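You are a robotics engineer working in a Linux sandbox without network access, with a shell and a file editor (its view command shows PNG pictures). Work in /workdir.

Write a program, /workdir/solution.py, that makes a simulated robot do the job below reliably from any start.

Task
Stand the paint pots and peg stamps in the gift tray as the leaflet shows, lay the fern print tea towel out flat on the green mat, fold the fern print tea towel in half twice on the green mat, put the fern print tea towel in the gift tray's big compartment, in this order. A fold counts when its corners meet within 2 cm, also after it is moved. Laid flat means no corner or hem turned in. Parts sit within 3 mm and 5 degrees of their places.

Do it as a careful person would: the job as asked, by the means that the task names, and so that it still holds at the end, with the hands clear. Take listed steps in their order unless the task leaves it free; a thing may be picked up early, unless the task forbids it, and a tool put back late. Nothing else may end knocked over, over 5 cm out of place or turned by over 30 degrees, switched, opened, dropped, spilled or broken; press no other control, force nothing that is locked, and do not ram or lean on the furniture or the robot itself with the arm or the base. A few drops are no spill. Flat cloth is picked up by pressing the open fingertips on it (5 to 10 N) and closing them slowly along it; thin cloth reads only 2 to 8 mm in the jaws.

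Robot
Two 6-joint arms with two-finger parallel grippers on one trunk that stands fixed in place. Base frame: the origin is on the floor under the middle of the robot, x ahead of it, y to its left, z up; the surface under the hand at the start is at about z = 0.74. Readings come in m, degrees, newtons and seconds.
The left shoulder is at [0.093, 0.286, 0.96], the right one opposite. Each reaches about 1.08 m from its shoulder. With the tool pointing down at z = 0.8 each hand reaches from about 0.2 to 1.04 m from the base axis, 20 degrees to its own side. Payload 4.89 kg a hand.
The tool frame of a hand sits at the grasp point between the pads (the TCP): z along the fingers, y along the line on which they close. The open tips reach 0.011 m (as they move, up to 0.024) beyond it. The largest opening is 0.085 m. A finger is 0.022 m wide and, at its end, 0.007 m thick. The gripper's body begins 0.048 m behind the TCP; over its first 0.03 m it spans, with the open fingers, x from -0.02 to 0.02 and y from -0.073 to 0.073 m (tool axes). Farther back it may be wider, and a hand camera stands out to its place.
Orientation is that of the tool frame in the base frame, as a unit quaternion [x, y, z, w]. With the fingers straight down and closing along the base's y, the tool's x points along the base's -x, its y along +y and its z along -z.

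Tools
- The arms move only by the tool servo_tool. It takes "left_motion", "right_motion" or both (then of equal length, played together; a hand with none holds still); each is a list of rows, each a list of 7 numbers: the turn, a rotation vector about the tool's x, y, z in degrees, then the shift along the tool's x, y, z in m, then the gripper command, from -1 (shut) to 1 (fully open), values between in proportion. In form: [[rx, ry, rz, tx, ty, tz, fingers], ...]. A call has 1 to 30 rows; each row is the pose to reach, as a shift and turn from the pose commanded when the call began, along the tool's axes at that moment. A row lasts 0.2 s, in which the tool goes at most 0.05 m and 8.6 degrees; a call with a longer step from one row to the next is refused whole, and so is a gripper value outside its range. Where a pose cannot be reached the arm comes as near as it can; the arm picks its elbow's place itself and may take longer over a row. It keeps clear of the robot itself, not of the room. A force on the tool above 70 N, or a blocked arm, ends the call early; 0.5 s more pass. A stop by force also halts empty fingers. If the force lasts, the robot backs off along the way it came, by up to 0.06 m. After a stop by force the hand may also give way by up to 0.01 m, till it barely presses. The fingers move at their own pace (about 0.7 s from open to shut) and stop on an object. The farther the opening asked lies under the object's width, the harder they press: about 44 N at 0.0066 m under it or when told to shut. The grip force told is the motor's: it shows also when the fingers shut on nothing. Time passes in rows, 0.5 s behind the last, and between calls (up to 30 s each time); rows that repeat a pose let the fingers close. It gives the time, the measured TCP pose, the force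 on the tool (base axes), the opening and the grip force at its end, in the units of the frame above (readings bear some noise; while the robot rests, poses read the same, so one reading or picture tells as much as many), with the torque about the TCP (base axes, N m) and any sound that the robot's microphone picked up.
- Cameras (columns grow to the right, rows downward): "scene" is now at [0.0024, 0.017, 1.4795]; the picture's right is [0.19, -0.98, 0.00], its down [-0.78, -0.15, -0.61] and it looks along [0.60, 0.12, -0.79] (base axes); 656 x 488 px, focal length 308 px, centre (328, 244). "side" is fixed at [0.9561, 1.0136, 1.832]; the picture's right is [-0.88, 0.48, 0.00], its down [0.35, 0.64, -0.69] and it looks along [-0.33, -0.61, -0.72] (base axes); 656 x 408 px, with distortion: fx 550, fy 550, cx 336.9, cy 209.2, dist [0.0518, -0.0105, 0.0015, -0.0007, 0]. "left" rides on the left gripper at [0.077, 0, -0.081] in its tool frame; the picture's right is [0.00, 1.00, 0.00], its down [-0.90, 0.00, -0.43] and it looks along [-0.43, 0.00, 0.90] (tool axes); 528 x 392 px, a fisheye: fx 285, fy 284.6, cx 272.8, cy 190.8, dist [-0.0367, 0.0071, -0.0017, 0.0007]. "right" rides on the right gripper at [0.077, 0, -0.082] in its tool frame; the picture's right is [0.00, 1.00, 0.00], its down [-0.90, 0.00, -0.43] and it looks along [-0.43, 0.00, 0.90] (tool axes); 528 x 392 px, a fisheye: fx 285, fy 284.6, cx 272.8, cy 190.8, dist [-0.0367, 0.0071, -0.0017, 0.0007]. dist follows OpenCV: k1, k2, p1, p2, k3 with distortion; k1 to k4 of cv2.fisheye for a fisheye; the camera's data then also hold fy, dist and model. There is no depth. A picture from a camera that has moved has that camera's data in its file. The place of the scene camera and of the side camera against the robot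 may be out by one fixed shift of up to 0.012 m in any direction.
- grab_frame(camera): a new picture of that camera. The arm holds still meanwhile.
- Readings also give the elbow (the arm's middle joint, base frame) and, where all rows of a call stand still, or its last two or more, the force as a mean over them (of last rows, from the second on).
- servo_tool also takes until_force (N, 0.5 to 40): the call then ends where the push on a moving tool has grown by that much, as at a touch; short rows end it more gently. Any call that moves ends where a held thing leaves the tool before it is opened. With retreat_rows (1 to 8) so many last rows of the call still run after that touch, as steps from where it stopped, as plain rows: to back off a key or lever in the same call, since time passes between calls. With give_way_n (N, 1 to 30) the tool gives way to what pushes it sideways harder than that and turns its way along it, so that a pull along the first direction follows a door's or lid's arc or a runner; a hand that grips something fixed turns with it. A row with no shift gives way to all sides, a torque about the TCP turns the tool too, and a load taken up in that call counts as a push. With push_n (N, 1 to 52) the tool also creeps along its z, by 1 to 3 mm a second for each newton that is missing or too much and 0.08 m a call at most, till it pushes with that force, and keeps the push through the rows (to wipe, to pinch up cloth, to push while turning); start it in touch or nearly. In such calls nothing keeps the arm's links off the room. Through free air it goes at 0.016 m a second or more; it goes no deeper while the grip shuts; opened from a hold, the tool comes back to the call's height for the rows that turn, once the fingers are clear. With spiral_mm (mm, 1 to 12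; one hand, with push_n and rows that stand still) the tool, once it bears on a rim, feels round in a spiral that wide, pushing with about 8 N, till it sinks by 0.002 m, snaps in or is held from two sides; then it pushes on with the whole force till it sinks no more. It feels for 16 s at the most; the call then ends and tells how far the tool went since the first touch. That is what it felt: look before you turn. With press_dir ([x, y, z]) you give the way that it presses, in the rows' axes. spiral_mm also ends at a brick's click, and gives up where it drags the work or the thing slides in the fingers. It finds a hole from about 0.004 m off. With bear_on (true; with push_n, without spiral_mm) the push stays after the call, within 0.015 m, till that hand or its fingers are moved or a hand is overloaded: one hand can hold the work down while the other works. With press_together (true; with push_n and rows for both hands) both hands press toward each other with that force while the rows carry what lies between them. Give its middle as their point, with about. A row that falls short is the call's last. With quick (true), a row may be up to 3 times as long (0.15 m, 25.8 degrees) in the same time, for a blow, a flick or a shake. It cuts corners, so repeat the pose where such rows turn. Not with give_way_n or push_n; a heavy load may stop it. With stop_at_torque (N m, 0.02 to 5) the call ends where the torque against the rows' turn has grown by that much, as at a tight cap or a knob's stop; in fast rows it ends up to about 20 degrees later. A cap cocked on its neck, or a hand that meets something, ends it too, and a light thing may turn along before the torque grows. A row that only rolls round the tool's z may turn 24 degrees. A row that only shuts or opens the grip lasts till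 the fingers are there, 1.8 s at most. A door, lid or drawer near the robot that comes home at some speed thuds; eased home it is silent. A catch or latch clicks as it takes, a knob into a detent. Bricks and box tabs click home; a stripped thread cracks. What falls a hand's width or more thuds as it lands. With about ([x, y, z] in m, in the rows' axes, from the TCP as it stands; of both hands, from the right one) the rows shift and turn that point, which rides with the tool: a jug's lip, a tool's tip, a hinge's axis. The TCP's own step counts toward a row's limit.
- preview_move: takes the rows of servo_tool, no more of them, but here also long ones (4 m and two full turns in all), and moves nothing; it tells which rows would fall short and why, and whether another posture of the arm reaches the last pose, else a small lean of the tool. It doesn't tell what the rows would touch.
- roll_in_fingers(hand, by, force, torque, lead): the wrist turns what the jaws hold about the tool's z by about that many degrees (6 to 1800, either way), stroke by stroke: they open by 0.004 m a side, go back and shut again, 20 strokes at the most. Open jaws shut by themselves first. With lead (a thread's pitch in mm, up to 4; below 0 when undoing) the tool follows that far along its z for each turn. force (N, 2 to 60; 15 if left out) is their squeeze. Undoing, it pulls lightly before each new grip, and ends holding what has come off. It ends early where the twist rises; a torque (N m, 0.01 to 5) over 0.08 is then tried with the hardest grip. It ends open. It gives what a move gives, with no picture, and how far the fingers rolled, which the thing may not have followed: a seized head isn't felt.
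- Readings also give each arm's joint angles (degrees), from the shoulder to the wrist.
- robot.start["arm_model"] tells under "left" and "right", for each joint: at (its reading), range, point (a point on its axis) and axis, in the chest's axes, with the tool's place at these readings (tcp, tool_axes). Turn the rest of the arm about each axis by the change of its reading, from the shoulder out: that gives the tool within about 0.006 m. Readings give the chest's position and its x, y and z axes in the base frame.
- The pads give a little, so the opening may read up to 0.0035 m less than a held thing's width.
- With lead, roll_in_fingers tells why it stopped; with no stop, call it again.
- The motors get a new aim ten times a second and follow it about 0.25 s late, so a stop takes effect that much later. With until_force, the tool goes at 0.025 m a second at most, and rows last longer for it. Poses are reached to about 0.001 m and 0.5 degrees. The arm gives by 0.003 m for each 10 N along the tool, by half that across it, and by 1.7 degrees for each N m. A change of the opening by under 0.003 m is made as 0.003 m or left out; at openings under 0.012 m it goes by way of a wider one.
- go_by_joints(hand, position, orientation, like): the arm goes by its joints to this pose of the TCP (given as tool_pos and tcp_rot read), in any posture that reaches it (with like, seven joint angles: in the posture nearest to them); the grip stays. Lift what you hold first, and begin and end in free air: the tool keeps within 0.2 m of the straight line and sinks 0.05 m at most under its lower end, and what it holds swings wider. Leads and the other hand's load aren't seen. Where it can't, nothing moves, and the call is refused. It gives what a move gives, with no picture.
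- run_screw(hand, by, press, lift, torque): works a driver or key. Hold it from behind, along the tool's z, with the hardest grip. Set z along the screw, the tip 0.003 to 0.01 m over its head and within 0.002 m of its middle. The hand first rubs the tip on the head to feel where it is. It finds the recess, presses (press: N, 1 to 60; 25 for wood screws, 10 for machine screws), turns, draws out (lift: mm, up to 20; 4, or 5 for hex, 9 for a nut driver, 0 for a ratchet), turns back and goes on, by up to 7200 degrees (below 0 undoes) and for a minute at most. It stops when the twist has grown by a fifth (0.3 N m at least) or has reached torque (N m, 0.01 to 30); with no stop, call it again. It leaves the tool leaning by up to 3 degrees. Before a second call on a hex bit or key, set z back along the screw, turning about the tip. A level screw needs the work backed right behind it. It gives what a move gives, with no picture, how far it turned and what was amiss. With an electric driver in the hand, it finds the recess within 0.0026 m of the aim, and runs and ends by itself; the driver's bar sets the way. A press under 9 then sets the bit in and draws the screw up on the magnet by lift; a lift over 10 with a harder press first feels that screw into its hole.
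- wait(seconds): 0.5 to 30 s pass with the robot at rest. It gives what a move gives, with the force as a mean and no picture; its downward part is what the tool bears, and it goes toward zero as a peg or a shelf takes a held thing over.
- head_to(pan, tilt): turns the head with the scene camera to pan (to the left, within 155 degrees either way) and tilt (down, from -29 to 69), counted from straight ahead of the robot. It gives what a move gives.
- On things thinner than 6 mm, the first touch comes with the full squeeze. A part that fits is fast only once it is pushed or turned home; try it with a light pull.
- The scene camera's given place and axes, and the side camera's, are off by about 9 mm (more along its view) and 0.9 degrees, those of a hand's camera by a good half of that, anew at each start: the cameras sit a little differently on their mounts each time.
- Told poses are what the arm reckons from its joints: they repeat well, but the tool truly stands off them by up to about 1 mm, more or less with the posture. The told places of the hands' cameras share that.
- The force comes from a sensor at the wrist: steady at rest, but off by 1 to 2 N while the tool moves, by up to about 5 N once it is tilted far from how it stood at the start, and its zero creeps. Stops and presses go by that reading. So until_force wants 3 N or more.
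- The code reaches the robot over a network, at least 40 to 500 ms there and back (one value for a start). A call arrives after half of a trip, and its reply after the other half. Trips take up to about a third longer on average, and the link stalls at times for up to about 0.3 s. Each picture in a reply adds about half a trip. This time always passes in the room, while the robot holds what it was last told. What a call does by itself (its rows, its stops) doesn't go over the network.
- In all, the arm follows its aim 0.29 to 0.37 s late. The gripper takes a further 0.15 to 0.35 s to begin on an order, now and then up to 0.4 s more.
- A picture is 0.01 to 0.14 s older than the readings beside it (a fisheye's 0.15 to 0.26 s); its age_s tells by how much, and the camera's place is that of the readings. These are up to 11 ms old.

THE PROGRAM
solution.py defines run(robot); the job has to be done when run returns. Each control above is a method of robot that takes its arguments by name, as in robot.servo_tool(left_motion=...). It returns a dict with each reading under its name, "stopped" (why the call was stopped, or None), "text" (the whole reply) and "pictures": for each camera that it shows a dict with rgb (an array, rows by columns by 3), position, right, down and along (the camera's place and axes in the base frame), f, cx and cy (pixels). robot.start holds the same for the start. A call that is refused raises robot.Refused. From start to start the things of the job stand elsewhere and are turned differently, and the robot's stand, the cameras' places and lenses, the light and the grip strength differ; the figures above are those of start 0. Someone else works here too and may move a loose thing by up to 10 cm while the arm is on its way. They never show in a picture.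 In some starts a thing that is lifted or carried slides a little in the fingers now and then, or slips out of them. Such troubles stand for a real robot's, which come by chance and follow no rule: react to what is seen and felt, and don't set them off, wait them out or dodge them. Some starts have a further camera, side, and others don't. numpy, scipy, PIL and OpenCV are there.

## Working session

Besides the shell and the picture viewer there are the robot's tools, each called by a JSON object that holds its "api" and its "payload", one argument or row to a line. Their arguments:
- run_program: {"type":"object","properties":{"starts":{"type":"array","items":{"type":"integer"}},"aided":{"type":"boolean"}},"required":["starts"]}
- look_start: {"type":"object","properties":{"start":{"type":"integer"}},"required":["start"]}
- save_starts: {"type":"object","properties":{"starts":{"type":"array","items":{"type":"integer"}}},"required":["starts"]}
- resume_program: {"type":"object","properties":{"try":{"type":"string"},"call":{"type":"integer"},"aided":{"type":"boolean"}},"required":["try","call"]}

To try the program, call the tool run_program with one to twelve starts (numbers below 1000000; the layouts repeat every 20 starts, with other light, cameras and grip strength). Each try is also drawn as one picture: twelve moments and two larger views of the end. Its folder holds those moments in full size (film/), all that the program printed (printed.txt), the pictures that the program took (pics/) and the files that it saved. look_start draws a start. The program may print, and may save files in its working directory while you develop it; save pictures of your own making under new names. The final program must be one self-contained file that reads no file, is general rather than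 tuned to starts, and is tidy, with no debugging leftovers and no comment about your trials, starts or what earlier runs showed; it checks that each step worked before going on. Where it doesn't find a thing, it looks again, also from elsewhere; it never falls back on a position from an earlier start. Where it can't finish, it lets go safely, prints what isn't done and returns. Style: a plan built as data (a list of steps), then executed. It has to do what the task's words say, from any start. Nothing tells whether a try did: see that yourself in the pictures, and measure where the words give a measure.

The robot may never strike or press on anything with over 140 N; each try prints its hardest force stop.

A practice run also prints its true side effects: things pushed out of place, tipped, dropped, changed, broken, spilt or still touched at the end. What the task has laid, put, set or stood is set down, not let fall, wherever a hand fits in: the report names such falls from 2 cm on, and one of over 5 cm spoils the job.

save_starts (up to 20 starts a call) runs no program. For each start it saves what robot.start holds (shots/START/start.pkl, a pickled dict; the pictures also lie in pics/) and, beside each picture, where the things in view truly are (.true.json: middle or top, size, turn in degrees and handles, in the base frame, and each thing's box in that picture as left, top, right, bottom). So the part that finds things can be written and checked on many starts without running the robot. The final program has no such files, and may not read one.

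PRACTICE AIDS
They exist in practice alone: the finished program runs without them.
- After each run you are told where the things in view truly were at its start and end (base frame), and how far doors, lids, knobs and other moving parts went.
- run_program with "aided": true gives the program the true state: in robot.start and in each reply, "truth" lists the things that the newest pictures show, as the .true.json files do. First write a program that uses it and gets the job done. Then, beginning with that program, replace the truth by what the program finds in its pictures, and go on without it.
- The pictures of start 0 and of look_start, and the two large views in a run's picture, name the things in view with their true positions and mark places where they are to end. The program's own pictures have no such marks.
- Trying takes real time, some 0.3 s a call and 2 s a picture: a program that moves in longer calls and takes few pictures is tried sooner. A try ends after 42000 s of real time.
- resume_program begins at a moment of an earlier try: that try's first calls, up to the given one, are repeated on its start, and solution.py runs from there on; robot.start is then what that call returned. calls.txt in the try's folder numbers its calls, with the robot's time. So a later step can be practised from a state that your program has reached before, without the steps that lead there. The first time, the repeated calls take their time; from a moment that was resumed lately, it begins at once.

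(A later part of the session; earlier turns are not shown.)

```bash
cd /workdir && cat src/k_spread.py && cat exp/r16.py exp/r18.py exp/r19.py exp/e2.py exp/full.py && ls runs | tail -20
```

```text
# ---------------------------------------------------------------- spreading the towel

SPREAD_STEPS = 40
OPEN = 0.86 * LONG * SHORT  # the area from which the towel's four sides show

Move = collections.namedtuple("Move", "cost grips then")  # pinches by hand, and what is done with them


class Spreader:
    """Goes hand over hand from corner to corner till the towel lies open, then lays it by a long hem till it is flat."""

    def __init__(self, cloth):
        self.cloth, self.bench = cloth, cloth.bench
        self.chance = np.random.default_rng(0)
        self.sequels = None  # lists the moves for the free hand while the other one holds on
        self.shunned = []
        self.lays = self.lays_in_a_row = self.strokes_left = 0

    def is_flat(self, outline, gap=0.01, shortfall=0.0045):
        """Whether the towel lies on the mat at its full size, with no hem or corner turned in."""
        mat, slack = self.bench.mat, 0.001 * np.clip(self.lays - 2, 0, 5)
        return bool(outline.area > (0.99 - 2 * (shortfall + slack)) * LONG * SHORT and outline.gaps().max() < gap + slack
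                    and (outline.sides() > np.array([SHORT, SHORT, LONG, LONG]) - shortfall - slack).all()
                    and (np.abs(mat.local(outline.frame())) < mat.half).all())

    def doubt(self, corner):
        """The cost of relying on a corner; chance keeps a choice that leads nowhere from being made again and again."""
        shunned = sum(distance(corner.tip, spot) < 0.09 for spot in self.shunned)
        return min(corner.flaw, 4) + 3 * shunned + self.chance.uniform(0, 0.4)

    def any_corners(self, outline, hands):
        """Moves that begin anew, with the towel hanging from one corner."""
        for corner in outline.corners:
            for hand in hands:
                across = SIDE[hand] * self.bench.mat.local(corner.tip)[1] < 0
                cost = 20 + self.doubt(corner) - 8 * distance(corner.tip, outline.centre) + across
                yield Move(cost, {hand: Grip.across_corner(corner)}, self.hang)

    def far_ends(self, outline, holder):
        """Moves that take the corner which hung lowest."""
        for corner in outline.corners:
            length = distance(at(corner.tip, TABLE), self.cloth.tips(holder))
            yield Move(10 + self.doubt(corner) / 2 - 30 * length, {OTHER[holder]: Grip.across_corner(corner)}, self.lay_by_diagonal)

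    def hem_ends(self, outline, holder):
        """Moves that take a neighbour of the corner held, or both ends of another hem: best a long one that nothing covers."""
        held, by_long_hem = self.cloth.tips(holder), functools.partial(self.lay_by_hem, longest=LONG - 0.044)
        for corner in outline.corners:
            length, on_top = distance(at(corner.tip, TABLE), held), outline.on_top(corner, held[:2])
            cost = self.doubt(corner) + min(abs(length - 0.38) / 0.05 + 4 * (0.9 - on_top), 2 + abs(length - 0.26) / 0.04)
            if cost < 6.5:
                then = by_long_hem if on_top > 0.8 and length < 0.41 else self.lay_by_hem
                yield Move(cost, {OTHER[holder]: Grip.across_corner(corner)}, then)
            for end in (end for end in outline.corners if distance(end.tip, held[:2]) > 0.36):
                length, on_top = distance(corner.tip, end.tip), outline.on_top(corner, end.tip)
                if 0.33 < length < 0.46 and on_top > 0.67:
                    cost = self.doubt(corner) / 2 + self.doubt(end) / 8 + 4 * (0.95 - on_top)
                    yield Move(cost, {holder: Grip.across_corner(corner), OTHER[holder]: Grip.across_corner(end)}, by_long_hem)

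    def long_hems(self, outline):
        """Moves that lay the open towel once more, best by the long hem whose corners are bare; the third one turns it over."""
        frame = outline.frame()
        for first, last in zip(frame, np.roll(frame, -1, 0)):
            along, grips = unit(last - first), {}
            if abs(along[1]) < 0.8 or distance(first, last) < LONG - 0.07:
                continue
            cost = float(along[1] < 0) + self.chance.uniform(0, 0.5)
            for end, way in ((first, along), (last, -along)):
                corner = outline.corner_near(end)
                flaw = min(corner.flaw, 4) + distance(corner.tip, end) / 0.015
                grip = Grip.at_corner(corner.tip, way, left_of(along)) if flaw < 3.5 else Grip.across_corner(corner)
                grips["left" if way[1] < 0 else "right"], cost = grip, cost + flaw
            turn_over = -1 if self.lays_in_a_row == 2 else 1
            yield Move(cost, grips, functools.partial(self.lay_flat, away=turn_over * np.sign(along[1])))

    def is_feasible(self, move):
        """Whether the pinches lie on the mat, within reach and clear of the other hand; turns them to suit the move."""
        cloth, mat = self.cloth, self.bench.mat
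        if len({*move.grips, *cloth.held}) == 2:
            left, right = (move.grips[h].spot if h in move.grips else cloth.tips(h)[:2] for h in HANDS)
            if distance(left, right) < 0.17 or left[1] - right[1] < 0.05:
                return False
            for hand, grip in move.grips.items():
                grip.yaw = wrap(heading(left - right) - 90 - 25 * SIDE[hand])
        return all((np.abs(mat.local(grip.start)) < mat.half + 0.005).all() and cloth.stance(hand, grip) is not None
                   for hand, grip in move.grips.items())

    def hand_over(self, keeper):
        if OTHER[keeper] in self.cloth.held:
            self.shunned = [self.cloth.tips(OTHER[keeper])[:2]]
            self.cloth.release(OTHER[keeper])

    def hang(self, keeper):
        self.hand_over(keeper)
        self.cloth.trail(keeper)
        self.sequels, self.shunned, self.lays_in_a_row = self.far_ends, [], 0

    def lay_by_diagonal(self, keeper):
        if self.cloth.hoist() < 0.32:
            return self.hang(keeper)
        self.lay_triangle(keeper)

    def lay_triangle(self, keeper):
        """Leaves the towel folded along a diagonal, with its other two corners standing out."""
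        self.cloth.lay_out(1, 0.265, [0.1, 0.0])
        self.hand_over(keeper)
        self.sequels = self.hem_ends

    def lay_by_hem(self, keeper, longest=0.44):
        """Draws the towel out toward the robot, which bares its far corners; the hands' spread tells which side they hold."""
        cloth = self.cloth
        spread = cloth.hoist(longest)
        if spread > 0.41:
            self.lay_triangle(keeper)
        elif spread > 0.29:
            cloth.lay_out(-1, 0.275, [-0.155, 0.0])
            cloth.release(*HANDS)
        else:
            cloth.lay_out(-1, 0.28, [-0.21, -0.08 * SIDE[keeper]], floor=0.12)
            self.hand_over(keeper)
            cloth.swing(self.bench.mat.point([-0.19, 0.2 * SIDE[keeper]]), 0.1)
            self.sequels = self.hem_ends

    def lay_flat(self, keeper, away):
        cloth = self.cloth
        if not 0.29 < cloth.hoist(LONG) < LONG - 0.015:
            return self.hang(keeper)
        cloth.lay_out(away, SHORT - 2 * INSET, [away * (SHORT / 2 - INSET) - 0.018, 0.0])
        cloth.smooth_out()
        self.lays, self.lays_in_a_row, self.strokes_left = self.lays + 1, self.lays_in_a_row + 1, 3

    def iron(self, outline):
        """Irons the corners of the far hem, then those of the near one, then once more those of the worse one."""
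        frame, grips = outline.frame(), {}
        local = self.bench.mat.local(frame) - self.bench.mat.local(frame.mean(0))
        hem = {3: 1, 2: -1, 1: local[outline.gaps().argmax(), 0]}[self.strokes_left]
        self.strokes_left -= 1
        for k in np.flatnonzero(hem * local[:, 0] > 0):
            inward = unit(unit(frame[k - 1] - frame[k]) + unit(frame[k - 3] - frame[k]))
            grips["left" if local[k, 1] > 0 else "right"] = Grip(frame[k] + 0.055 * inward, inward, inward, centred=True, span=0.016)
        if len(grips) == 2 and self.is_feasible(Move(0, grips, None)):
            self.cloth.iron(grips)

    def advance(self):
        """Looks, and makes the next move; tells whether the towel lies flat."""
        cloth = self.cloth
        holder = next(iter(cloth.held), None)
        if holder and self.sequels is None:
            self.hang(holder)
        outline = cloth.look() if holder else cloth.find()
        if holder and outline.area > OPEN:
            cloth.release(holder)
            return False
        if holder:
            moves = [*self.sequels(outline, holder), *self.any_corners(outline, [OTHER[holder]])]
        elif self.strokes_left < 2 and self.is_flat(outline):
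            return True
        elif self.strokes_left and self.is_flat(outline, gap=0.026, shortfall=0.04):
            self.iron(outline)
            return False
        else:
            moves = [*self.any_corners(outline, HANDS)]
            moves += self.long_hems(outline) if outline.area > 0.8 * OPEN and self.lays_in_a_row < 5 else []
        move = next(filter(self.is_feasible, sorted(moves, key=lambda move: move.cost)), None)
        if move is None:
            self.sequels = None
            raise Trouble("no corner of the towel is within reach")
        keeper = list(move.grips)[-1]
        if holder in move.grips:
            cloth.release(holder)
        if len(move.grips) + len(cloth.held) == 1:
            self.bench.park(OTHER[keeper])
        self.shunned += [grip.start for grip in move.grips.values()]
        self.strokes_left = 0
        cloth.pinch(move.grips)
        self.sequels, self.shunned = None, []
        move.then(keeper)
        return False

    def spread(self):
        """Lays the towel out flat on the mat."""
        cloth, troubles = self.cloth, 0
        self.sequels, self.shunned, self.lays_in_a_row = None, [], 0
        for _ in range(SPREAD_STEPS):
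            try:
                if self.advance():
                    return
                troubles = 0
            except Trouble as trouble:
                print(f"{trouble}; looking again")
                troubles += 1
                cloth.free_empty_hands()
                if troubles % 3 == 0 or len(cloth.held) == 2:
                    cloth.put_down()
                elif troubles % 3 == 2:
                    self.sequels = None
        raise Trouble("the towel doesn't lie flat")


def legs(rig, what, hands, cam=None):
    snap(rig, cam or hands[0]); C = np.array(TRUTH['fern print tea towel']['own_corners']); txt = ''
    tips = {h: rig.pose(h)[0] + tip_reach(rig.width(h)) * rig.pose(h)[1][:, 2] for h in hands}
    bar = unit(tips['left'] - tips['right']) if len(hands) > 1 else rig.pose(hands[0])[1][:, 0]
    d = (C - np.mean(list(tips.values()), 0)) * 1000; out = d @ bar; leg = np.linalg.norm(d - np.outer(out, bar), axis=1)
    log(f"s{_state['s']:02d}", what, [round(rig.width(h) * 1000, 1) for h in hands], ' '.join(f"{'abcd'[k]}{leg[k]:.0f}/{out[k]:.0f}" for k in range(4)))
def true_tray(rig):
    snap(rig, 'scene'); t = TRUTH['gift tray']; return Tray(t['centre'][:2], t['yaw'])
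def in_tray(tray):
    C = np.array(TRUTH['fern print tea towel']['own_corners']); m = np.array(TRUTH['fern print tea towel']['centre'])
    return f"mid {(tray.local(m) - COMPARTMENT) * 1000} z {np.round(C[:, 2] * 1000 - 745).astype(int).tolist()} top {TRUTH['fern print tea towel']['top_z']}"
def watch(rig):
    cams = ['scene'] + (['side'] if 'side' in rig.robot.start.get('pictures', {}) else [])
    try: rig.robot.grab_frame(camera='side'); cams = ['side']
    except Exception: cams = ['scene']
    return cams
def folds(bench, cloth, first, last=4, cams=None):
    f = Folder(cloth); bench.tray = true_tray(bench.rig); cloth.look(); log('START', fold_truth(), corner_text())
    spy_swings(*(cams or watch(bench.rig)))
    _clasp = Cloth.clasp
    def clasp(self, *a):
        try: _clasp(self, *a)
        finally:
            for h in HANDS: self.rig.picture(h)
            log('CLASP', [self.rig.width(h) for h in HANDS], [nearest_corner(self.rig, h) for h in HANDS], corner_text())
    Cloth.clasp = clasp
    for step in (f.first, f.second, f.stow)[first:last]:
        try: step()
        except Trouble as e:
            print(e); log('TROUBLE', e)
            if cloth.held: return
        o = cloth.outline; log('FOLD', fold_truth(), o.sides() * 1000, o.gaps() * 1000, corner_text()); print(step.__name__, fold_truth())
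_state['cap'] = 1000
def run_(robot):
    name, bench, rig, cloth = resumed(robot)
    folds(bench, cloth, 2)
    log('END', in_tray(bench.tray), fold_truth())
run = guarded(run_)
_state['cap'] = 1100
def cycle(bench, cloth, f, deep, bite):
    rig, mat = bench.rig, bench.mat; way = direction(mat.yaw)
    length = cloth.outline.sides()[2:].mean(); log('CYCLE', deep, bite, fold_truth(), corner_text(), cloth.outline.sides() * 1000)
    near, outward = f.side(180); inset = deep + 0.016
    cloth.slide('left', Grip(near - inset * outward, left_of(outward), -outward, centred=True, span=0.075), f.edge()[0] + 0.016 * way)
    rig.picture('left'); log('  slid', corner_text())
    _play = Rig.play
    def play(self, tracks, **k):
        if len(tracks['left']) > 12 and tracks['left'][-1][2] == 0.0:
            t = tracks['left']; _play(self, {'left': t[:7]}); self.picture('left'); log('  dipped', len(t), corner_text()); _play(self, {'left': t[7:-12]}); self.picture('left'); log('  lifted', corner_text()); tracks = {'left': t[-12:]}
        return _play(self, tracks, **k)
    Rig.play = play
    try: cloth.clasp({'left': f.edge()[0]}, way, deep, bite, 0.02)
    finally: Rig.play = _play
    rig.picture('left'); log('  shut', rig.width('left'), corner_text()); depth = length - bite
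    cloth.swing(cloth.middle()[:2] + 0.15 * depth * way, 0.5 * depth, step=0.02)
    cloth.swing(cloth.middle()[:2] + 0.4 * depth * way, depth + 0.07, step=0.02, rest=3); rig.picture('left')
    C = np.array(TRUTH['fern print tea towel']['own_corners']); L = np.linalg.norm(C - cloth.tips('left'), axis=1) * 1000
    log('  hangs', rig.width('left'), L.round(), fold_truth()); print('hangs', deep, bite, rig.width('left'), L.round())
    y = f.aside()
    for x, h in ((0.09, depth + 0.03), (0.08, depth - 0.005), (0.0, depth - 0.04), (-0.08, 0.075), (-0.12, 0.03), (-0.13, 0.016)):
        cloth.swing(mat.point([x, y]), h, lean=25 * way * (h < 0.1), step=0.015)
    cloth.release('left', opening=0.024); cloth.look(); log('  laid', fold_truth(), corner_text()); print('laid', fold_truth())
def run_(robot):
    name, bench, rig, cloth = resumed(robot); f = Folder(cloth); cloth.look()
    for deep, bite in PLAN: cycle(bench, cloth, f, deep, bite)
PLAN = [(0.038, 0.03)] * 2
run = guarded(run_)
trace(Spreader, 'hang', 'lay_by_diagonal', 'lay_by_hem', 'lay_flat')
_state['cap'] = 900
def corner_state(o):
    t = TRUTH['fern print tea towel']; C = np.array(t['own_corners']); F = o.frame(); mid = F.mean(0); txt = ''
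    for k, c in zip('abcd', C):
        f = F[np.linalg.norm(F - c[:2], axis=1).argmin()]
        txt += f" {k}[{'F' if f[0] > mid[0] else 'N'}{'L' if f[1] > mid[1] else 'R'}] in{(c[:2] - f) @ unit(mid - f) * 1000:.0f} z{c[2] * 1000 - 740:.0f}"
    return txt + f" sides {np.round(np.linalg.norm(C - np.roll(C, -1, 0), axis=1) * 1000).astype(int).tolist()} open {t['lies_open']} mid {np.round(mid * 1000)} | {o.sides() * 1000} {o.gaps() * 1000}"
_look = Cloth.look
def _spy_look(self, *a):
    o = _look(self, *a)
    if o.area > 0.9 * LONG * SHORT and TRUTH: log('   STATE', corner_state(o))
    return o
Cloth.look = _spy_look
trace(Cloth, 'iron')
def run_(robot):
    bench = Bench(robot); cloth = Cloth(bench); sp = Spreader(cloth); bench.get_bearings()
    sp.spread(); print('flat', _state['t'], sp.lays)
    folds(bench, cloth, 0, cams=['scene'])
    log('END', in_tray(bench.tray), fold_truth())
run = guarded(lambda robot: run_(Spy(robot)))
trace(Packer, 'search', 'hover', 'pass_on', 'turn_over', 'insert', 'sight_hole', 'is_seated', 'feel_in', 'has_slid', 'find_tray', 'review')
trace(Spreader, 'hang', 'lay_by_diagonal', 'lay_by_hem', 'lay_flat')
_flat = Spreader.is_flat
def _spy_flat(self, o):
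    r = _flat(self, o)
    if o.area > 0.85 * LONG * SHORT: log('   flat?', r, o.sides() * 1000, o.gaps() * 1000)
    return r
Spreader.is_flat = _spy_flat
_torque = Rig.torque
def _spy_torque(self, hand, lever):
    r = _torque(self, hand, lever); log('   torque', r * 1000, self.reading[hand + '_wrist_force'], self.pose(hand)[0] * 1000); return r
Rig.torque = _spy_torque
_found = Packer.find_packed
def _spy_found(self):
    r = _found(self); t = TRUTH.get('gift tray'); tray = self.bench.tray
    log('FOUND', len(r), [round(distance(s, tray.hole(n)) * 1000, 1) for n, s in r.items()], ((tray.centre - t['centre'][:2]) * 1000, round(wrap(tray.yaw - t['yaw']), 1)) if t else '')
    if t: log('PARTS', [(round(distance(true_of(n)['centre'][:2], Tray(t['centre'][:2], t['yaw']).hole(n)) * 1000), true_of(n)['tilt'], round(true_of(n)['foot_top_z'][0] * 1000 - 746)) for n in HOLES])
    return r
Packer.find_packed = _spy_found
def _spy_fold(name, is_neat):
    step = getattr(Folder, name)
    def spy(self):
        o = self.cloth.outline
        try: step(self)
        finally:
            if self.cloth.outline is not o: o = self.cloth.outline; log('FOLD', fold_truth(), o.sides() * 1000, o.gaps() * 1000, corner_text(), is_neat(o))
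    setattr(Folder, name, spy)
_spy_fold('first', is_strip); _spy_fold('second', is_quarter)
_clasp = Cloth.clasp
def _spy_clasp(self, spots, *a):
    try: _clasp(self, spots, *a)
    finally: log('CLASP', [round(self.rig.width(h) * 1000) for h in spots])
Cloth.clasp = _spy_clasp
_stowed = is_stowed
def is_stowed(points):
    r = _stowed(points)
    log('STOWED', r, fold_truth(), len(points) and ((points - COMPARTMENT).min(0) * 1000, (points - COMPARTMENT).max(0) * 1000), 'top', TRUTH.get('fern print tea towel', {}).get('top_z')); return r
_make_plan = make_plan
def make_plan(bench, cloth):
    def logged(step):
        def action():
            log('STEP', step.what)
            try: step.action()
            except Trouble as e: log('FAILED', e); raise
        return step._replace(action=action)
    return [logged(s) for s in _make_plan(bench, cloth)]
_run = run
run = guarded(lambda robot: _run(Spy(robot)))
066_start52
066_start54
066_start55
066_start58
066_start60
067_start48
068_start61
068_start62
068_start63
068_start64
068_start66
068_start67
068_start69
068_start70
068_start75
068_start76
069_start64
070_start64
071_start64
072_start64
```

```bash
cd /workdir && cat src/a_head.py src/c_rig.py src/z_dev.py src/z_dev2.py
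```

```text
"""Packs the gift set: stands the pots and stamps in the tray, then spreads, folds and adds the towel.

Lengths are in metres and angles in degrees, in the robot's base frame.
"""
import collections
import contextlib
import functools

import cv2
import numpy as np
from scipy import ndimage
from scipy.optimize import least_squares
from scipy.sparse import coo_matrix, csgraph
from scipy.spatial.transform import Rotation

HANDS = ("left", "right")
UP = np.array([0.0, 0.0, 1.0])
TABLE = 0.74  # height of the table top
WIDE = 0.085  # the largest opening


class Trouble(Exception):
    """A step didn't work out."""


# ---------------------------------------------------------------- geometry

def turn(axis, degrees):
    return Rotation.from_euler(axis, degrees, degrees=True).as_matrix()


def tool(yaw=0.0, pitch=0.0, roll=0.0):
    """Tool axes: fingers down and camera toward the robot at zero; pitch swings the tips away from the camera."""
    return turn("z", yaw) @ turn("y", -pitch) @ turn("x", roll) @ np.diag([-1.0, 1.0, -1.0])


def yaw_of(axes):
    return float(np.degrees(np.arctan2(-axes[0, 1], axes[1, 1])))


def leaning(lean):
    """The turn that swings fingers which point down toward a level vector, by as many degrees as it is long."""
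    return Rotation.from_rotvec([lean[1], -lean[0], 0.0], degrees=True).as_matrix()


def between(first, last, share):
    """Tool axes part of the way from first to last, turning by way of zero yaw, where the wrist has room."""
    yaws = yaw_of(first), yaw_of(last)
    lean, last_lean = turn("z", -yaws[0]) @ first, turn("z", -yaws[1]) @ last
    change = Rotation.from_matrix(lean.T @ last_lean).as_rotvec()
    return turn("z", yaws[0] + share * (yaws[1] - yaws[0])) @ lean @ Rotation.from_rotvec(share * change).as_matrix()


def unit(v):
    v = np.asarray(v, float)
    return v / max(np.linalg.norm(v), 1e-12)


def heading(v):
    return float(np.degrees(np.arctan2(v[1], v[0])))


def direction(degrees):
    return np.array([np.cos(np.radians(degrees)), np.sin(np.radians(degrees))])


def left_of(v):
    return np.array([-v[1], v[0]])


def wrap(degrees, period=360.0):
    return (degrees + period / 2) % period - period / 2


def at(xy, z):
    xy = np.asarray(xy, float)[..., :2]
    return np.concatenate([xy, np.broadcast_to(z, xy.shape[:-1])[..., None]], -1)


def distance(a, b):
    return float(np.linalg.norm(np.asarray(a) - np.asarray(b)))


def tip_reach(width):
    """How far the fingertips stand beyond the TCP at an opening."""
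    return float(np.interp(width, [0.02, 0.03, 0.04, 0.06, WIDE], [0.0235, 0.023, 0.0218, 0.018, 0.0101]))


# ---------------------------------------------------------------- the robot

class Arm:
    """Kinematics of one arm, to tell beforehand which poses it reaches."""

    def __init__(self, model, chest):
        self.chest = np.array(chest, float)
        self.moving = [i for i, axis in enumerate(model["axis"]) if np.any(axis)]
        self.zero = np.array(model["at"], float)[self.moving]
        self.limits = np.array(model["range"], float)[self.moving]
        self.points = np.array(model["point"], float)[self.moving]
        self.axes = np.array([unit(model["axis"][i]) for i in self.moving])
        self.tcp = np.array(model["tcp"], float)
        self.tool_axes = Rotation.from_matrix(np.array(model["tool_axes"], float).T).as_matrix()

    def forward(self, angles):
        turns = Rotation.from_rotvec(self.axes * (angles - self.zero)[:, None], degrees=True).as_matrix()
        axes, shift, joints, lines = np.eye(3), self.chest, [], []
        for point, axis, step in zip(self.points, self.axes, turns):
            joints.append(axes @ point + shift)
            lines.append(axes @ axis)
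            axes = axes @ step
            shift = joints[-1] - axes @ point
        return axes @ self.tcp + shift, axes @ self.tool_axes, np.array(joints), np.array(lines)

    def solve(self, place, axes, seed):
        """Joint angles for a pose in the posture of seed, or None."""
        angles = np.array(seed, float)
        for _ in range(60):
            tcp, tool_axes, joints, lines = self.forward(angles)
            error = np.r_[place - tcp, 0.3 * Rotation.from_matrix(axes @ tool_axes.T).as_rotvec()]
            if np.linalg.norm(error) < 3e-4:
                return angles
            jacobian = np.r_[np.cross(lines, tcp - joints).T, 0.3 * lines.T]
            step = np.degrees(np.linalg.solve(jacobian.T @ jacobian + 1e-4 * np.eye(6), jacobian.T @ error))
            angles += step * min(1.0, 20 / np.abs(step).max())
        return None

    def room(self, angles):
        """Degrees left before a joint's end, a stretched elbow or a straight wrist."""
        if angles is None:
            return -90.0
        ends = np.minimum(angles - self.limits[:, 0], self.limits[:, 1] - angles).min()
        return float(min(ends, angles[2] - 12, angles[4] - 15, 165 - angles[4]))


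class Rig:
    """Moves the hands to poses in the base frame and takes pictures."""

    def __init__(self, robot):
        self.robot = robot
        self.reading = robot.start
        self.arms = {h: Arm(robot.start["arm_model"][h], robot.start["chest position"]) for h in HANDS}
        self.aim = {h: self.pose(h) for h in HANDS}
        self.opening = {h: WIDE for h in HANDS}
        self.mount = {h: np.zeros(6) for h in HANDS}
        self.balance = {h: np.ones(3) for h in HANDS}

    def pose(self, hand):
        return (np.array(self.reading[hand + "_tool_pos"], float),
                Rotation.from_quat(self.reading[hand + "_tcp_rot"]).as_matrix())

    def width(self, hand):
        return self.reading[hand + "_grip_width"]

    def torque(self, hand, lever):
        """The torque on the tool about a point that lies by lever from the TCP."""
        return np.array(self.reading[hand + "_wrist_torque"]) - np.cross(lever, self.reading[hand + "_wrist_force"])

    def room(self, hand, place, axes):
        arm = self.arms[hand]
        return arm.room(arm.solve(np.asarray(place, float), axes, arm.zero))

    def picture(self, hand):
        picture = Picture(self.robot.grab_frame(camera=hand)["pictures"][hand], self.mount[hand], self.balance[hand])
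        picture.hide_gripper(*self.pose(hand), self.width(hand))
        return picture

    def play(self, tracks, **options):
        """Sends each hand through its list of (place, axes, opening); gives why it stopped, or None."""
        length = max(len(track) for track in tracks.values())
        tracks = {h: track + track[-1:] * (length - len(track)) for h, track in tracks.items()}
        for first in range(0, length, 30):
            motions = {}
            for hand, track in tracks.items():
                origin, frame = self.aim[hand]
                motions[hand + "_motion"] = [
                    np.r_[Rotation.from_matrix(frame.T @ axes).as_rotvec(degrees=True), frame.T @ (place - origin),
                          np.clip(2 * opening / WIDE - 1, -1, 1)].tolist()
                    for place, axes, opening in track[first:first + 30]]
            try:
                self.reading = self.robot.servo_tool(**motions, **options)
            except self.robot.Refused as refusal:
                raise Trouble(f"a move was refused ({refusal})") from refusal
            stopped = self.reading["stopped"]
            for hand, track in tracks.items():
                place, axes, self.opening[hand] = track[first:first + 30][-1]
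                if not stopped and "push_n" not in options and distance(self.pose(hand)[0], place) > 0.012:
                    stopped = "fell short"
            for hand, track in tracks.items():
                self.follow(hand, *track[first:first + 30][-1][:2], bool(stopped or "push_n" in options))
            if stopped:
                return stopped
        return None

    def follow(self, hand, place, axes, cut_short):
        """Keeps the record of the commanded pose, from which rows count, in line with the readings."""
        now, now_axes = self.pose(hand)
        twist = Rotation.from_matrix(axes.T @ now_axes).as_rotvec()
        twist_share = 1.0 if np.linalg.norm(twist) > np.radians(1.2) else 0.0 if cut_short else 0.25
        share = 1.0 if cut_short or distance(now, place) > 0.002 else 0.25
        self.aim[hand] = (place + share * (now - place), axes @ Rotation.from_rotvec(twist_share * twist).as_matrix())

    def track(self, hand, poses, step=0.045, rows=1):
        """Rows along straight legs through (place, axes, opening) poses; None keeps a value."""
        (place, axes), opening, track = self.aim[hand], self.opening[hand], []
        for pose in poses:
            pose = tuple(pose) + (None,) * (3 - len(pose))
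            goal = place if pose[0] is None else np.asarray(pose[0], float)
            goal_axes = axes if pose[1] is None else pose[1]
            opening = opening if pose[2] is None else pose[2]
            angle = 10 * Rotation.from_matrix(axes.T @ between(axes, goal_axes, 0.1)).magnitude()
            count = int(max(rows, np.ceil(distance(goal, place) / step), np.ceil(angle / 0.135)))
            track += [(place + (goal - place) * k / count, between(axes, goal_axes, k / count), opening)
                      for k in range(1, count + 1)]
            place, axes = goal, goal_axes
        return track

    def go(self, hand, *poses, step=0.045, rest=0, **options):
        """Moves one hand through the poses and rests for some rows."""
        track = self.track(hand, poses, step)
        return self.play({hand: track + track[-1:] * rest}, **options)

    def poise(self, hand, place):
        """Moves a hand to a place, and makes up for what the readings show it to be off."""
        for _ in range(3):
            stopped = self.go(hand, (place,), step=0.02, rest=2)
            if stopped or distance(self.pose(hand)[0][:2], place[:2]) < 0.0004:
                return stopped
            self.aim[hand] = self.pose(hand)[0], self.aim[hand][1]
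        return None

    def grip(self, hand, opening):
        return self.go(hand, (None, None, opening))

    def rise(self, hand, z, **options):
        place = self.aim[hand][0]
        return self.go(hand, (at(place, z),), **options) if place[2] < z - 0.001 else None

    def move(self, step=0.045, rest=0, options=None, **goals):
        """Moves the hands together, each to a (place, axes, opening), and rests for some rows."""
        rows = max(len(self.track(h, [goal], step)) for h, goal in goals.items())
        tracks = {h: self.track(h, [goal], step, rows) for h, goal in goals.items()}
        return self.play({h: t + t[-1:] * rest for h, t in tracks.items()}, **(options or {}))


# ======== development hooks
import json as _json, time as _time, pickle as _pickle
np.set_printoptions(precision=1, suppress=True, linewidth=200)
_log = open('log.txt', 'w')
TRUTH = {}
_state = dict(n=0, calls=0, t0=_time.time())
def log(*a):
    print(f"[{_state.get('t', 0):6.1f} c{_state['calls']}]", *a, file=_log, flush=True)
class Spy:
    def __init__(self, robot):
        self._r = robot; self.start = robot.start; self.Refused = robot.Refused; self.note(robot.start)
    def note(self, rep):
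        tr = rep.get('truth') or []
        for t in (tr['things'] if isinstance(tr, dict) else tr): TRUTH[t['name']] = t
        if 't' in rep: _state['t'] = rep['t']
    def __getattr__(self, name):
        f = getattr(self._r, name)
        def call(**k):
            if _state.get('t', 0) > _state.get('cap', 1400): raise RuntimeError('CAPPED')
            rep = f(**k); _state['calls'] += 1; self.note(rep); self.last = rep
            if rep.get('stopped') or 'spiral_mm' in k or 'ound' in rep.get('text', ''):
                hands = [h for h in HANDS if h + '_motion' in k]
                log('   stop:', str(rep.get('stopped')).split('; the commanded')[0].replace('the force on the tool changed by as much as was asked', 'touch')[:300], [l for l in rep['text'].split('\n') if 'ound' in l or 'spiral' in l or 'felt' in l][:2] if not rep.get('stopped') else '',
                    *[(np.round(rep[h + '_tool_pos'], 4).tolist(), rep[h + '_wrist_force'], rep[h + '_grip_width']) for h in hands])
            return rep
        return call
_picture = Rig.picture
def _spy_picture(self, hand):
    p = _picture(self, hand); d = self.robot.last['pictures'][hand]
    _state['n'] += 1; name = f"p{_state['n']:03d}_{hand}"; p.name = name
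    cv2.imwrite(name + '.png', p.rgb[..., ::-1])
    j = {k: (v.tolist() if hasattr(v, 'tolist') else v) for k, v in d.items() if k != 'rgb'}
    j.update(tcp=self.pose(hand)[0].tolist(), tcp_axes=self.pose(hand)[1].tolist(), width=self.width(hand), mount=self.mount[hand].tolist(), balance=self.balance[hand].tolist(), truth=TRUTH)
    _json.dump(j, open(name + '.json', 'w')); log('   pic', name)
    return p
Rig.picture = _spy_picture
def true_of(name):
    for n, t in TRUTH.items():
        if n.split()[0] == name.split()[0] and n.split()[-1] == name.split()[-1]: return t
def show(v):
    if isinstance(v, Part):
        t = true_of(v.name); e = f" err {(v.centre - t['centre']) * 1000} tilt {t['tilt']}" if t else ''
        return f"<{v.name} {'L%d' % heading(v.axis) if v.lying else 'S' if v.axis[2] > 0 else 'UPSIDE'} {np.round(v.centre * 1000)}{e}>"
    if isinstance(v, Picture): return getattr(v, 'name', 'pic')
    if isinstance(v, np.ndarray): return str(v * 1000) if v.ndim == 1 and v.size < 7 else f'arr{v.shape}'
    if isinstance(v, (list, tuple)): return '(' + ', '.join(show(x) for x in v[:8]) + ')'
    if isinstance(v, float): return f'{v:.4g}'
    return str(v)[:100] if isinstance(v, (str, int, bool, np.bool_, type(None), dict)) else type(v).__name__
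def trace(cls, *names):
    for n in names:
        def wrapper(self, *a, _f=getattr(cls, n), _n=n, **k):
            log(_n, show(a))
            try: r = _f(self, *a, **k)
            except Trouble as e: log(_n, 'TROUBLE', e); raise
            if r is not None: log('  ', _n, '->', show(r))
            return r
        setattr(cls, n, wrapper)
def draw_outline(o, pictures, name, marks=()):
    ims = [o.chart.view(p, p.rgb, TABLE) for p in pictures]
    im = np.ascontiguousarray(ims[0][..., ::-1]).copy()
    clear = o.chart.view(pictures[0], pictures[0].clear.astype(np.float32), TABLE) > 0.99
    for p, i in list(zip(pictures, ims))[1:]:
        c = o.chart.view(p, p.clear.astype(np.float32), TABLE) > 0.99
        im[c & ~clear] = i[..., ::-1][c & ~clear]; clear |= c
    im = np.ascontiguousarray(im.transpose(1, 0, 2)[::-1, ::-1]); H, W = im.shape[:2]
    def px(p):
        c = o.chart.index(p); return int(round(W - 1 - c[1])), int(round(H - 1 - c[0]))
    for p, h in zip(o.points, o.heights):
        cv2.circle(im, px(p), 1, (255, 0, 0) if h < 0.004 else (0, 255, 255) if h < 0.008 else (0, 128, 255) if h < 0.015 else (0, 0, 255), -1)
    for c in o.corners:
        if c.flaw < 5:
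            cv2.circle(im, px(c.tip), 3, (255, 0, 255), -1)
            cv2.putText(im, f'{c.flaw:.1f}', px(c.tip - 0.012 * c.inward), 0, 0.5, (255, 255, 255), 1, cv2.LINE_AA)
    t = TRUTH.get('fern print tea towel')
    for k, c in enumerate(t['own_corners'] if t else []):
        cv2.drawMarker(im, px(np.array(c[:2])), (0, 0, 0), cv2.MARKER_TILTED_CROSS, 9, 1)
        cv2.putText(im, f"{'abcd'[k]}{(c[2] - .74) * 1000:.0f}", px(np.array(c[:2]) + [-0.012, 0]), 0, 0.45, (0, 0, 160), 1, cv2.LINE_AA)
    for m in marks: cv2.drawMarker(im, px(m), (0, 0, 255), cv2.MARKER_CROSS, 12, 2)
    cv2.putText(im, f'area {o.area / LONG / SHORT:.2f}', (W - 110, 14), 0, 0.5, (0, 0, 0), 1, cv2.LINE_AA)
    cv2.imwrite(name, im)
def towel_truth():
    t = TRUTH.get('fern print tea towel')
    if not t: return ''
    C = np.array(t['own_corners'])
    return f"T {np.round(C * 1000).astype(int).tolist()} open {t['lies_open']} top {t['top_z']} sides {np.round(np.linalg.norm(C - np.roll(C, -1, 0), axis=1) * 1000).astype(int).tolist()}"
_outline_init = Outline.__init__
def _spy_outline(self, pictures, mat, *a):
    _outline_init(self, pictures, mat, *a); _state['o'] = _state.get('o', 0) + 1; _state['outline'] = self
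    name = f"o{_state['o']:02d}"; draw_outline(self, pictures, name + '.png')
    _json.dump(dict(pics=[p.name for p in pictures], mat=[mat.centre.tolist(), mat.yaw, mat.half.tolist()]), open(name + '.json', 'w'))
    log(name, f'area {self.area / LONG / SHORT:.2f}', [round(c.flaw, 1) for c in self.corners[:4]], np.round(np.array(cv2.minAreaRect(self.points.astype(np.float32))[1]) * 1000), towel_truth())
Outline.__init__ = _spy_outline
trace(Cloth, 'trail', 'lay_out', 'smooth_out', 'put_down')
_shift = Outline.shift
def _spy_shift(self, *a):
    r = _shift(self, *a); log('   shift', None if r is None else r * 1000); return r
Outline.shift = _spy_shift
def nearest_corner(rig, hand):
    t = TRUTH.get('fern print tea towel')
    if not t: return ''
    p, a = rig.pose(hand); C = (np.array(t['own_corners']) - p) @ a * 1000 - [0, 0, 23.5]; k = np.linalg.norm(C, axis=1).argmin()
    return f"{'abcd'[k]} {C[k].round().astype(int).tolist()}"
_pinch = Cloth.pinch
def _spy_pinch(self, grips):
    name = f"o{_state['o']:02d}.png"; im = cv2.imread(name); o = _state['outline']; H, W = im.shape[:2]
    def px(p):
        c = o.chart.index(p); return int(round(W - 1 - c[1])), int(round(H - 1 - c[0]))
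    for hand, grip in grips.items():
        for s in (-1, 1):
            m = grip.start + s * (grip.span / 2 + 0.003) * grip.along
            cv2.line(im, px(m - 0.011 * left_of(grip.along)), px(m + 0.011 * left_of(grip.along)), (0, 160, 0) if hand == 'left' else (160, 0, 160), 3)
    cv2.imwrite(name, im); t = _state['t']
    try: _pinch(self, grips)
    finally:
        if TRUTH: self.rig.picture(sorted(grips)[0])
        for hand, grip in grips.items(): log('pinch', hand, grip.spot * 1000, 'yaw %.0f' % yaw_of(self.rig.aim[hand][1]), 'tilt %.0f' % np.degrees(np.arccos(min(1, -self.rig.aim[hand][1][2, 2]))), 'w', self.rig.width(hand), 'took %.0f' % (_state['t'] - t), nearest_corner(self.rig, hand))
Cloth.pinch = _spy_pinch
_stretch = Cloth.stretch
def _spy_stretch(self, longest):
    d = distance(self.tips('left'), self.tips('right')); _stretch(self, longest)
    log('stretch %.3f -> %.3f of %.3f' % (d, distance(self.tips('left'), self.tips('right')), longest), [self.rig.width(h) for h in HANDS], [nearest_corner(self.rig, h) for h in HANDS] if TRUTH and snap(self.rig) is None else '')
Cloth.stretch = _spy_stretch
_check = Cloth.check
def _spy_check(self, stopped):
    try: _check(self, stopped)
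    except Trouble as e: log('   CHECK', e, {h: (self.rig.width(h), (self.rig.pose(h)[0] * 1000).round().tolist()) for h in self.held}, str(stopped)[:80]); raise
Cloth.check = _spy_check
def guarded(f):
    def run(robot):
        import traceback
        try: f(robot)
        except Exception: log(traceback.format_exc()); print('CRASH', traceback.format_exc().strip().split('\n')[-1])
        print('t', _state.get('t'), 'real', round(_time.time() - _state['t0']))
    return run
def snap(rig, cam='scene', note=None):
    rgb = rig.robot.grab_frame(camera=cam)['pictures'][cam]['rgb']; _state['s'] = _state.get('s', 0) + 1
    cv2.imwrite(f"s{_state['s']:02d}.png", np.ascontiguousarray(rgb[..., ::-1]))
    if note is not None: log(f"s{_state['s']:02d}", note, towel_truth())
def fold_truth():
    t = TRUTH.get('fern print tea towel')
    if not t: return ''
    C = np.array(t['own_corners']); d = lambda i, j: int(round(distance(C[i], C[j]) * 1000))
    return f"ab {d(0, 1)} cd {d(2, 3)} bc {d(1, 2)} da {d(3, 0)} ac {d(0, 2)} bd {d(1, 3)}"
def corner_text():
    t = TRUTH.get('fern print tea towel')
    if not t: return ''
    C = np.round(np.array(t['own_corners']) * 1000).astype(int) - [0, 0, 740]
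    return ' '.join(f"{k}({c[0]},{c[1]},{c[2]})" for k, c in zip('abcd', C))
def spy_swings(*cams):
    _swing, _release = Cloth.swing, Cloth.release
    def note(self, what):
        for cam in cams: snap(self.rig, cam)
        log(f"s{_state['s']:02d}", what, 'tip', (self.tips('left') - TABLE * UP) * 1000, [round(self.rig.width(h) * 1000, 1) for h in HANDS], corner_text())
    def swing(self, *a, **k): _swing(self, *a, **k); note(self, 'swing')
    def release(self, *a, **k): _release(self, *a, **k); note(self, 'release')
    Cloth.swing, Cloth.release = swing, release
```

```bash
cd /workdir && nproc && free -g | head -2 && cat src/i_towel.py && ls dev
```

```text
2
               total        used        free      shared  buff/cache   available
Mem:               3           0           2           0           1           3
# ---------------------------------------------------------------- seeing the towel

LONG, SHORT = 0.434, 0.295  # the towel's sides
FERN_PITCH = np.array([LONG / 4, SHORT / 2])  # the print has two rows of four ferns
PACE = 0.002  # spacing of an outline's points
MARGIN = 0.04  # from the mat to the table's front edge


def is_white(colour):
    red, green, blue = np.moveaxis(colour, -1, 0)
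    return (red > 0.88 * green) & (red < 1.14 * green) & (blue > 0.82 * green) & (blue < 1.08 * green)


def towel_at_tray(picture, tray, mat):
    """The points of the largest white patch in or beside the tray, and how deep each lies inside its edge."""
    chart = Chart(tray.point(COMPARTMENT), 0.3, 0.002)
    colour = chart.view(picture, smooth(picture), TRAY_FLOOR + 0.004)
    in_tray = (np.abs(tray.local(chart.points)) < tray.half + 0.01).all(-1)
    ahead = mat.local(chart.points)[..., 0]
    white = is_white(colour) & (colour[..., 1] > np.percentile(colour[in_tray, 1], 30)) & (in_tray | (np.abs(ahead) < mat.half[0] + 0.02))
    patch = ndimage.binary_fill_holes(closed(largest(opened(white, 2)), 6))
    return chart.points[patch], ndimage.distance_transform_edt(patch)[patch] * chart.cell


def towel_mask(picture, chart, mat):
    """Where a picture shows the towel on a chart of the table top, and where it shows anything at all."""
    colour = chart.view(picture, smooth(picture, 0.6), TABLE)
    seen = chart.view(picture, picture.clear.astype(np.float32), TABLE) > 0.99
    red, green, blue = np.moveaxis(colour, -1, 0)
    on_mat = (np.abs(mat.local(chart.points)) < mat.half - 0.003).all(-1)
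    bare = is_mat(colour) & (blue < 0.885 * green)
    level = np.median(green[bare & on_mat & seen]) if (bare & on_mat & seen).any() else 80.0
    white = is_white(colour) & (green > 0.95 * level)
    teal = (red < 0.9 * green) & (blue > 0.885 * green) & (green > 0.8 * level)
    brown = (red > 1.1 * green) & (red < 1.8 * green) & (blue + 0.36 * red > 1.21 * green) & (blue < 0.9 * green) & (green > 0.6 * level)
    cloth = np.where(on_mat, ~bare & (colour.max(-1) > 0.4 * level), white | teal | brown) & seen
    beyond = -mat.half[0] - MARGIN - mat.local(chart.points)[..., :1]
    at_edge = chart.lookup(ndimage.binary_dilation(cloth | ~seen, iterations=3), chart.points + (beyond + 0.005) * direction(mat.yaw))
    cloth &= (beyond[..., 0] < 0) | at_edge
    labels, count = ndimage.label(opened(closed(opened(cloth, 1), 1), 2))
    pieces = 1 + np.flatnonzero(ndimage.sum(white & on_mat, labels, 1 + np.arange(count)) * chart.cell ** 2 > 0.001)
    return ndimage.binary_fill_holes(np.isin(labels, pieces)), seen


def resample(ring):
    """A closed line with its points evenly spaced."""
    ring = np.r_[ring, ring[:1]]
    steps = np.r_[0, np.cumsum(np.linalg.norm(np.diff(ring[:, :2], axis=0), axis=1))]
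    marks = np.linspace(0, steps[-1], int(steps[-1] / PACE), endpoint=False)
    return np.stack([np.interp(marks, steps, column) for column in ring.T], -1)


def fit_line(points):
    """Middle, direction (from the first point to the last) and scatter of the line through points."""
    middle = points.mean(0)
    way = np.linalg.svd(points - middle, full_matrices=False)[2][0]
    way = way * np.sign(way @ (points[-1] - points[0]) + 1e-12)
    return middle, way, float(np.std((points - middle) @ left_of(way)))


def crossing(line, other):
    """Where two lines, each given by a point and a direction, meet."""
    return line[0] + line[1] * ((other[0] - line[0]) @ left_of(other[1])) / (line[1] @ left_of(other[1]))


def signed_depth(mask):
    """How many cells each cell lies inside a mask's edge; below zero outside."""
    depth = ndimage.distance_transform_edt(mask) - ndimage.distance_transform_edt(~mask)
    return depth - 0.5 * np.sign(depth)


class Corner:
    """A bend of the outline: its tip, the ways along both edges, and how unlike a bare corner of the towel it is."""

    def __init__(self, outline, index):
        arcs = [outline.arc(index + way * 4, index + way * 20) for way in (1, -1)]
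        (first, ahead, scatter), (second, behind, other_scatter) = (fit_line(arc[:, :2]) for arc in arcs)
        self.angle = (heading(behind) - heading(ahead)) % 360
        self.inward = direction(heading(ahead) + self.angle / 2)
        self.tip = outline.points[index]
        if 25 < self.angle < 155:
            self.tip = crossing((first, ahead), (second, behind))
        self.height = max(float(np.mean(arc[:, 2])) for arc in arcs)
        self.flaw = (abs(self.angle - 90) / 15 + max(self.height - 0.003, 0) / 0.008 + max(scatter, other_scatter) / 0.002
                     + max(distance(self.tip, outline.points[index]) - 0.004, 0) / 0.005)


class Outline:
    """The towel's outline from above, anticlockwise, with the height of the edge from its shift between views."""

    def __init__(self, pictures, mat, nearer=0.0):
        chart = self.chart = Chart(mat.point([-nearer / 2, 0.0]), mat.half + [0.028 + nearer / 2, 0.07], 0.0012)
        masks, seen = (np.array(layers) for layers in zip(*(towel_mask(p, chart, mat) for p in pictures)))
        self.mask = ndimage.binary_fill_holes(largest(2 * masks.sum(0) >= np.maximum(seen.sum(0), 1)))
        if self.mask.sum() * chart.cell ** 2 < 0.004:
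            raise Trouble("the towel isn't to be seen")
        ring = max(cv2.findContours(self.mask.astype(np.uint8), cv2.RETR_EXTERNAL, cv2.CHAIN_APPROX_NONE)[0], key=len)[::-1, 0]
        ring = resample(ndimage.gaussian_filter1d(chart.point(ring), 1.5, axis=0, mode="wrap"))
        tangents = np.roll(ring, -2, 0) - np.roll(ring, 2, 0)
        normals = tangents[:, ::-1] * [1, -1] / np.maximum(np.linalg.norm(tangents, axis=1, keepdims=True), 1e-9)
        cells = chart.index(ring)[:, ::-1].T
        shifts, slopes, weights = [], [], []
        for picture, mask, clear in zip(pictures, masks, seen):
            shifts.append(ndimage.map_coordinates(signed_depth(mask), cells, order=1, mode="nearest") * chart.cell)
            slopes.append(((ring - picture.place[:2]) * normals).sum(1) / (picture.place[2] - TABLE))
            margin = chart.lookup(ndimage.distance_transform_edt(clear), ring) * chart.cell
            weights.append(margin > np.abs(shifts[-1]) + 0.004)
        shifts, slopes, weights = np.array(shifts), np.array(slopes), np.array(weights) + 1e-6
        shift, slope = (np.average(values, axis=0, weights=weights) for values in (shifts, slopes))
        moments = [ndimage.gaussian_filter1d((weights * (slopes - slope) * values).sum(0), 2, mode="wrap")
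                   for values in (shifts - shift, slopes - slope)]
        heights = np.clip(moments[0] / (moments[1] + 0.003), 0, 0.06)
        ring = resample(np.c_[ring + normals * (shift - heights * slope)[:, None], heights])
        self.points, self.heights = ring[:, :2], ring[:, 2]
        self.area = cv2.contourArea(self.points.astype(np.float32))
        self.centre = chart.points[self.mask].mean(0)
        self.corners = self.find_corners()
        red, green, _ = np.moveaxis([chart.view(picture, smooth(picture, 0.6), TABLE + 0.005) for picture in pictures], -1, 0)
        inner, tint = np.array([ndimage.binary_erosion(mask, iterations=3) for mask in masks]), red / np.maximum(green, 1)
        self.ferns = chart.points[2 * (inner & (np.abs(tint / np.median(tint[inner]) - 1) > 0.12)).sum(0) > inner.sum(0)]

    def arc(self, first, last):
        """The points from one index to another, with their heights."""
        indices = np.arange(first, last, 1 if last > first else -1) % len(self.points)
        return np.c_[self.points[indices], self.heights[indices]]

    def find_corners(self):
        """The convex bends, the most corner-like first."""
        ahead, behind = (np.roll(self.points, way, 0) - self.points for way in (-8, 8))
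        bend = ahead[:, 0] * behind[:, 1] - ahead[:, 1] * behind[:, 0]
        angles = np.degrees(np.arctan2(bend, (ahead * behind).sum(1))) % 360
        peaks = np.flatnonzero((angles == ndimage.minimum_filter1d(angles, 13, mode="wrap")) & (angles < 150))
        return sorted((Corner(self, index) for index in peaks), key=lambda corner: corner.flaw)

    def frame(self):
        """The four points, anticlockwise, where the lines along the sides of a roughly rectangular outline meet."""
        box = cv2.boxPoints(cv2.minAreaRect(self.points.astype(np.float32))).astype(float)
        box = sorted(box, key=lambda point: heading(point - box.mean(0)))
        lines = []
        for first, last in zip(box, np.roll(box, -1, 0)):
            along, inward = ((self.points - first) @ way for way in (unit(last - first), left_of(unit(last - first))))
            side = self.points[(np.abs(along / distance(first, last) - 0.5) < 0.42) & (inward < 0.04)]
            lines.append(fit_line(side if len(side) > 10 else np.array([first, last])))
        return np.array([crossing(lines[k - 1], lines[k]) for k in range(4)])

    def sides(self):
        """The lengths of the frame's sides, the shortest first."""
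        frame = self.frame()
        return np.sort(np.linalg.norm(frame - np.roll(frame, 1, 0), axis=1))

    def gaps(self):
        """How far the outline stays from each point of the frame."""
        return np.linalg.norm(self.points - self.frame()[:, None], axis=2).min(1)

    def on_top(self, corner, end):
        """The share of the print that fits the grid of ferns, if the layer with a long hem from a corner to an end is uppermost."""
        side, bearing, shares = np.sign(corner.inward @ left_of(end - corner.tip)), heading(end - corner.tip), [0.0]
        bearing += np.clip(wrap(heading(corner.inward) - 45 * side - bearing), -10, 10) / 2
        for along in (direction(bearing + slant) for slant in (-3, 0, 3)):
            local = (self.ferns - corner.tip) @ np.array([along, side * left_of(along)]).T
            local = local[((local > 0) & (local < [LONG, SHORT])).all(1)]
            if len(local):
                shares.append(np.mean(np.linalg.norm(local % FERN_PITCH - FERN_PITCH / 2, axis=1) < 0.04))
        return max(shares)

    def corner_near(self, point):
        return min(self.corners, key=lambda corner: distance(corner.tip, point))

    def shift(self, picture, spot, mat, moved=0.0, most=0.015):
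        """How far the outline around a spot is off in a closer picture, beyond a known move; None if it doesn't fit."""
        spot = spot + moved
        chart = Chart(spot, 0.2, 0.001)
        mask, seen = towel_mask(picture, chart, mat)
        points = picture.on_plane(picture.project(at(self.points + moved, TABLE + self.heights)), TABLE)
        margin = ndimage.distance_transform_edt(np.pad(seen, 1))[1:-1, 1:-1] * chart.cell
        points = points[chart.lookup(margin, points) > 0.012]
        if len(points) < 20 or not mask.any():
            return None
        weights = np.exp(-np.linalg.norm(points - spot, axis=1) / 0.06)
        depths = signed_depth(mask) * chart.cell

        def gaps(shift):
            return ndimage.map_coordinates(depths, chart.index(points + shift)[:, ::-1].T, order=1, mode="nearest")

        shift = least_squares(lambda s: np.r_[weights * gaps(s), 0.1 * s], np.zeros(2), x_scale=0.01, loss="soft_l1", f_scale=0.001).x
        return shift if np.average(np.abs(gaps(shift)), weights=weights) < 0.008 and np.linalg.norm(shift) < most else None


cal.pkl
col.py
common.py
corners.py
crop.py
fs.py
held.pkl
hemshots.py
l.sh
lib.py
m.png
m1.png
m2.png
m3.png
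m4.png
masks3.py
mkres.py
mont.py
names.py
o
scenes_0.png
scenes_12.png
scenes_18.png
scenes_6.png
stow.py
t_all.py
t_cal.py
t_col.py
t_frame.py
t_held.py
t_held2.py
t_held3.py
t_hole.py
t_hole2.py
t_ins.py
t_k.py
t_mask.py
t_moves.py
t_one.py
t_out.py
t_ov.py
t_p2.py
t_part.py
t_pot.py
t_r2.py
t_reach.py
t_stow.py
t_tray.py
t_x.py
t_zoom.py
tl.sh
trihp.py
trimask.py
tris.py
tritest.py
triview.py
truth.txt
ts.sh
x.sh
zoomc.py
```

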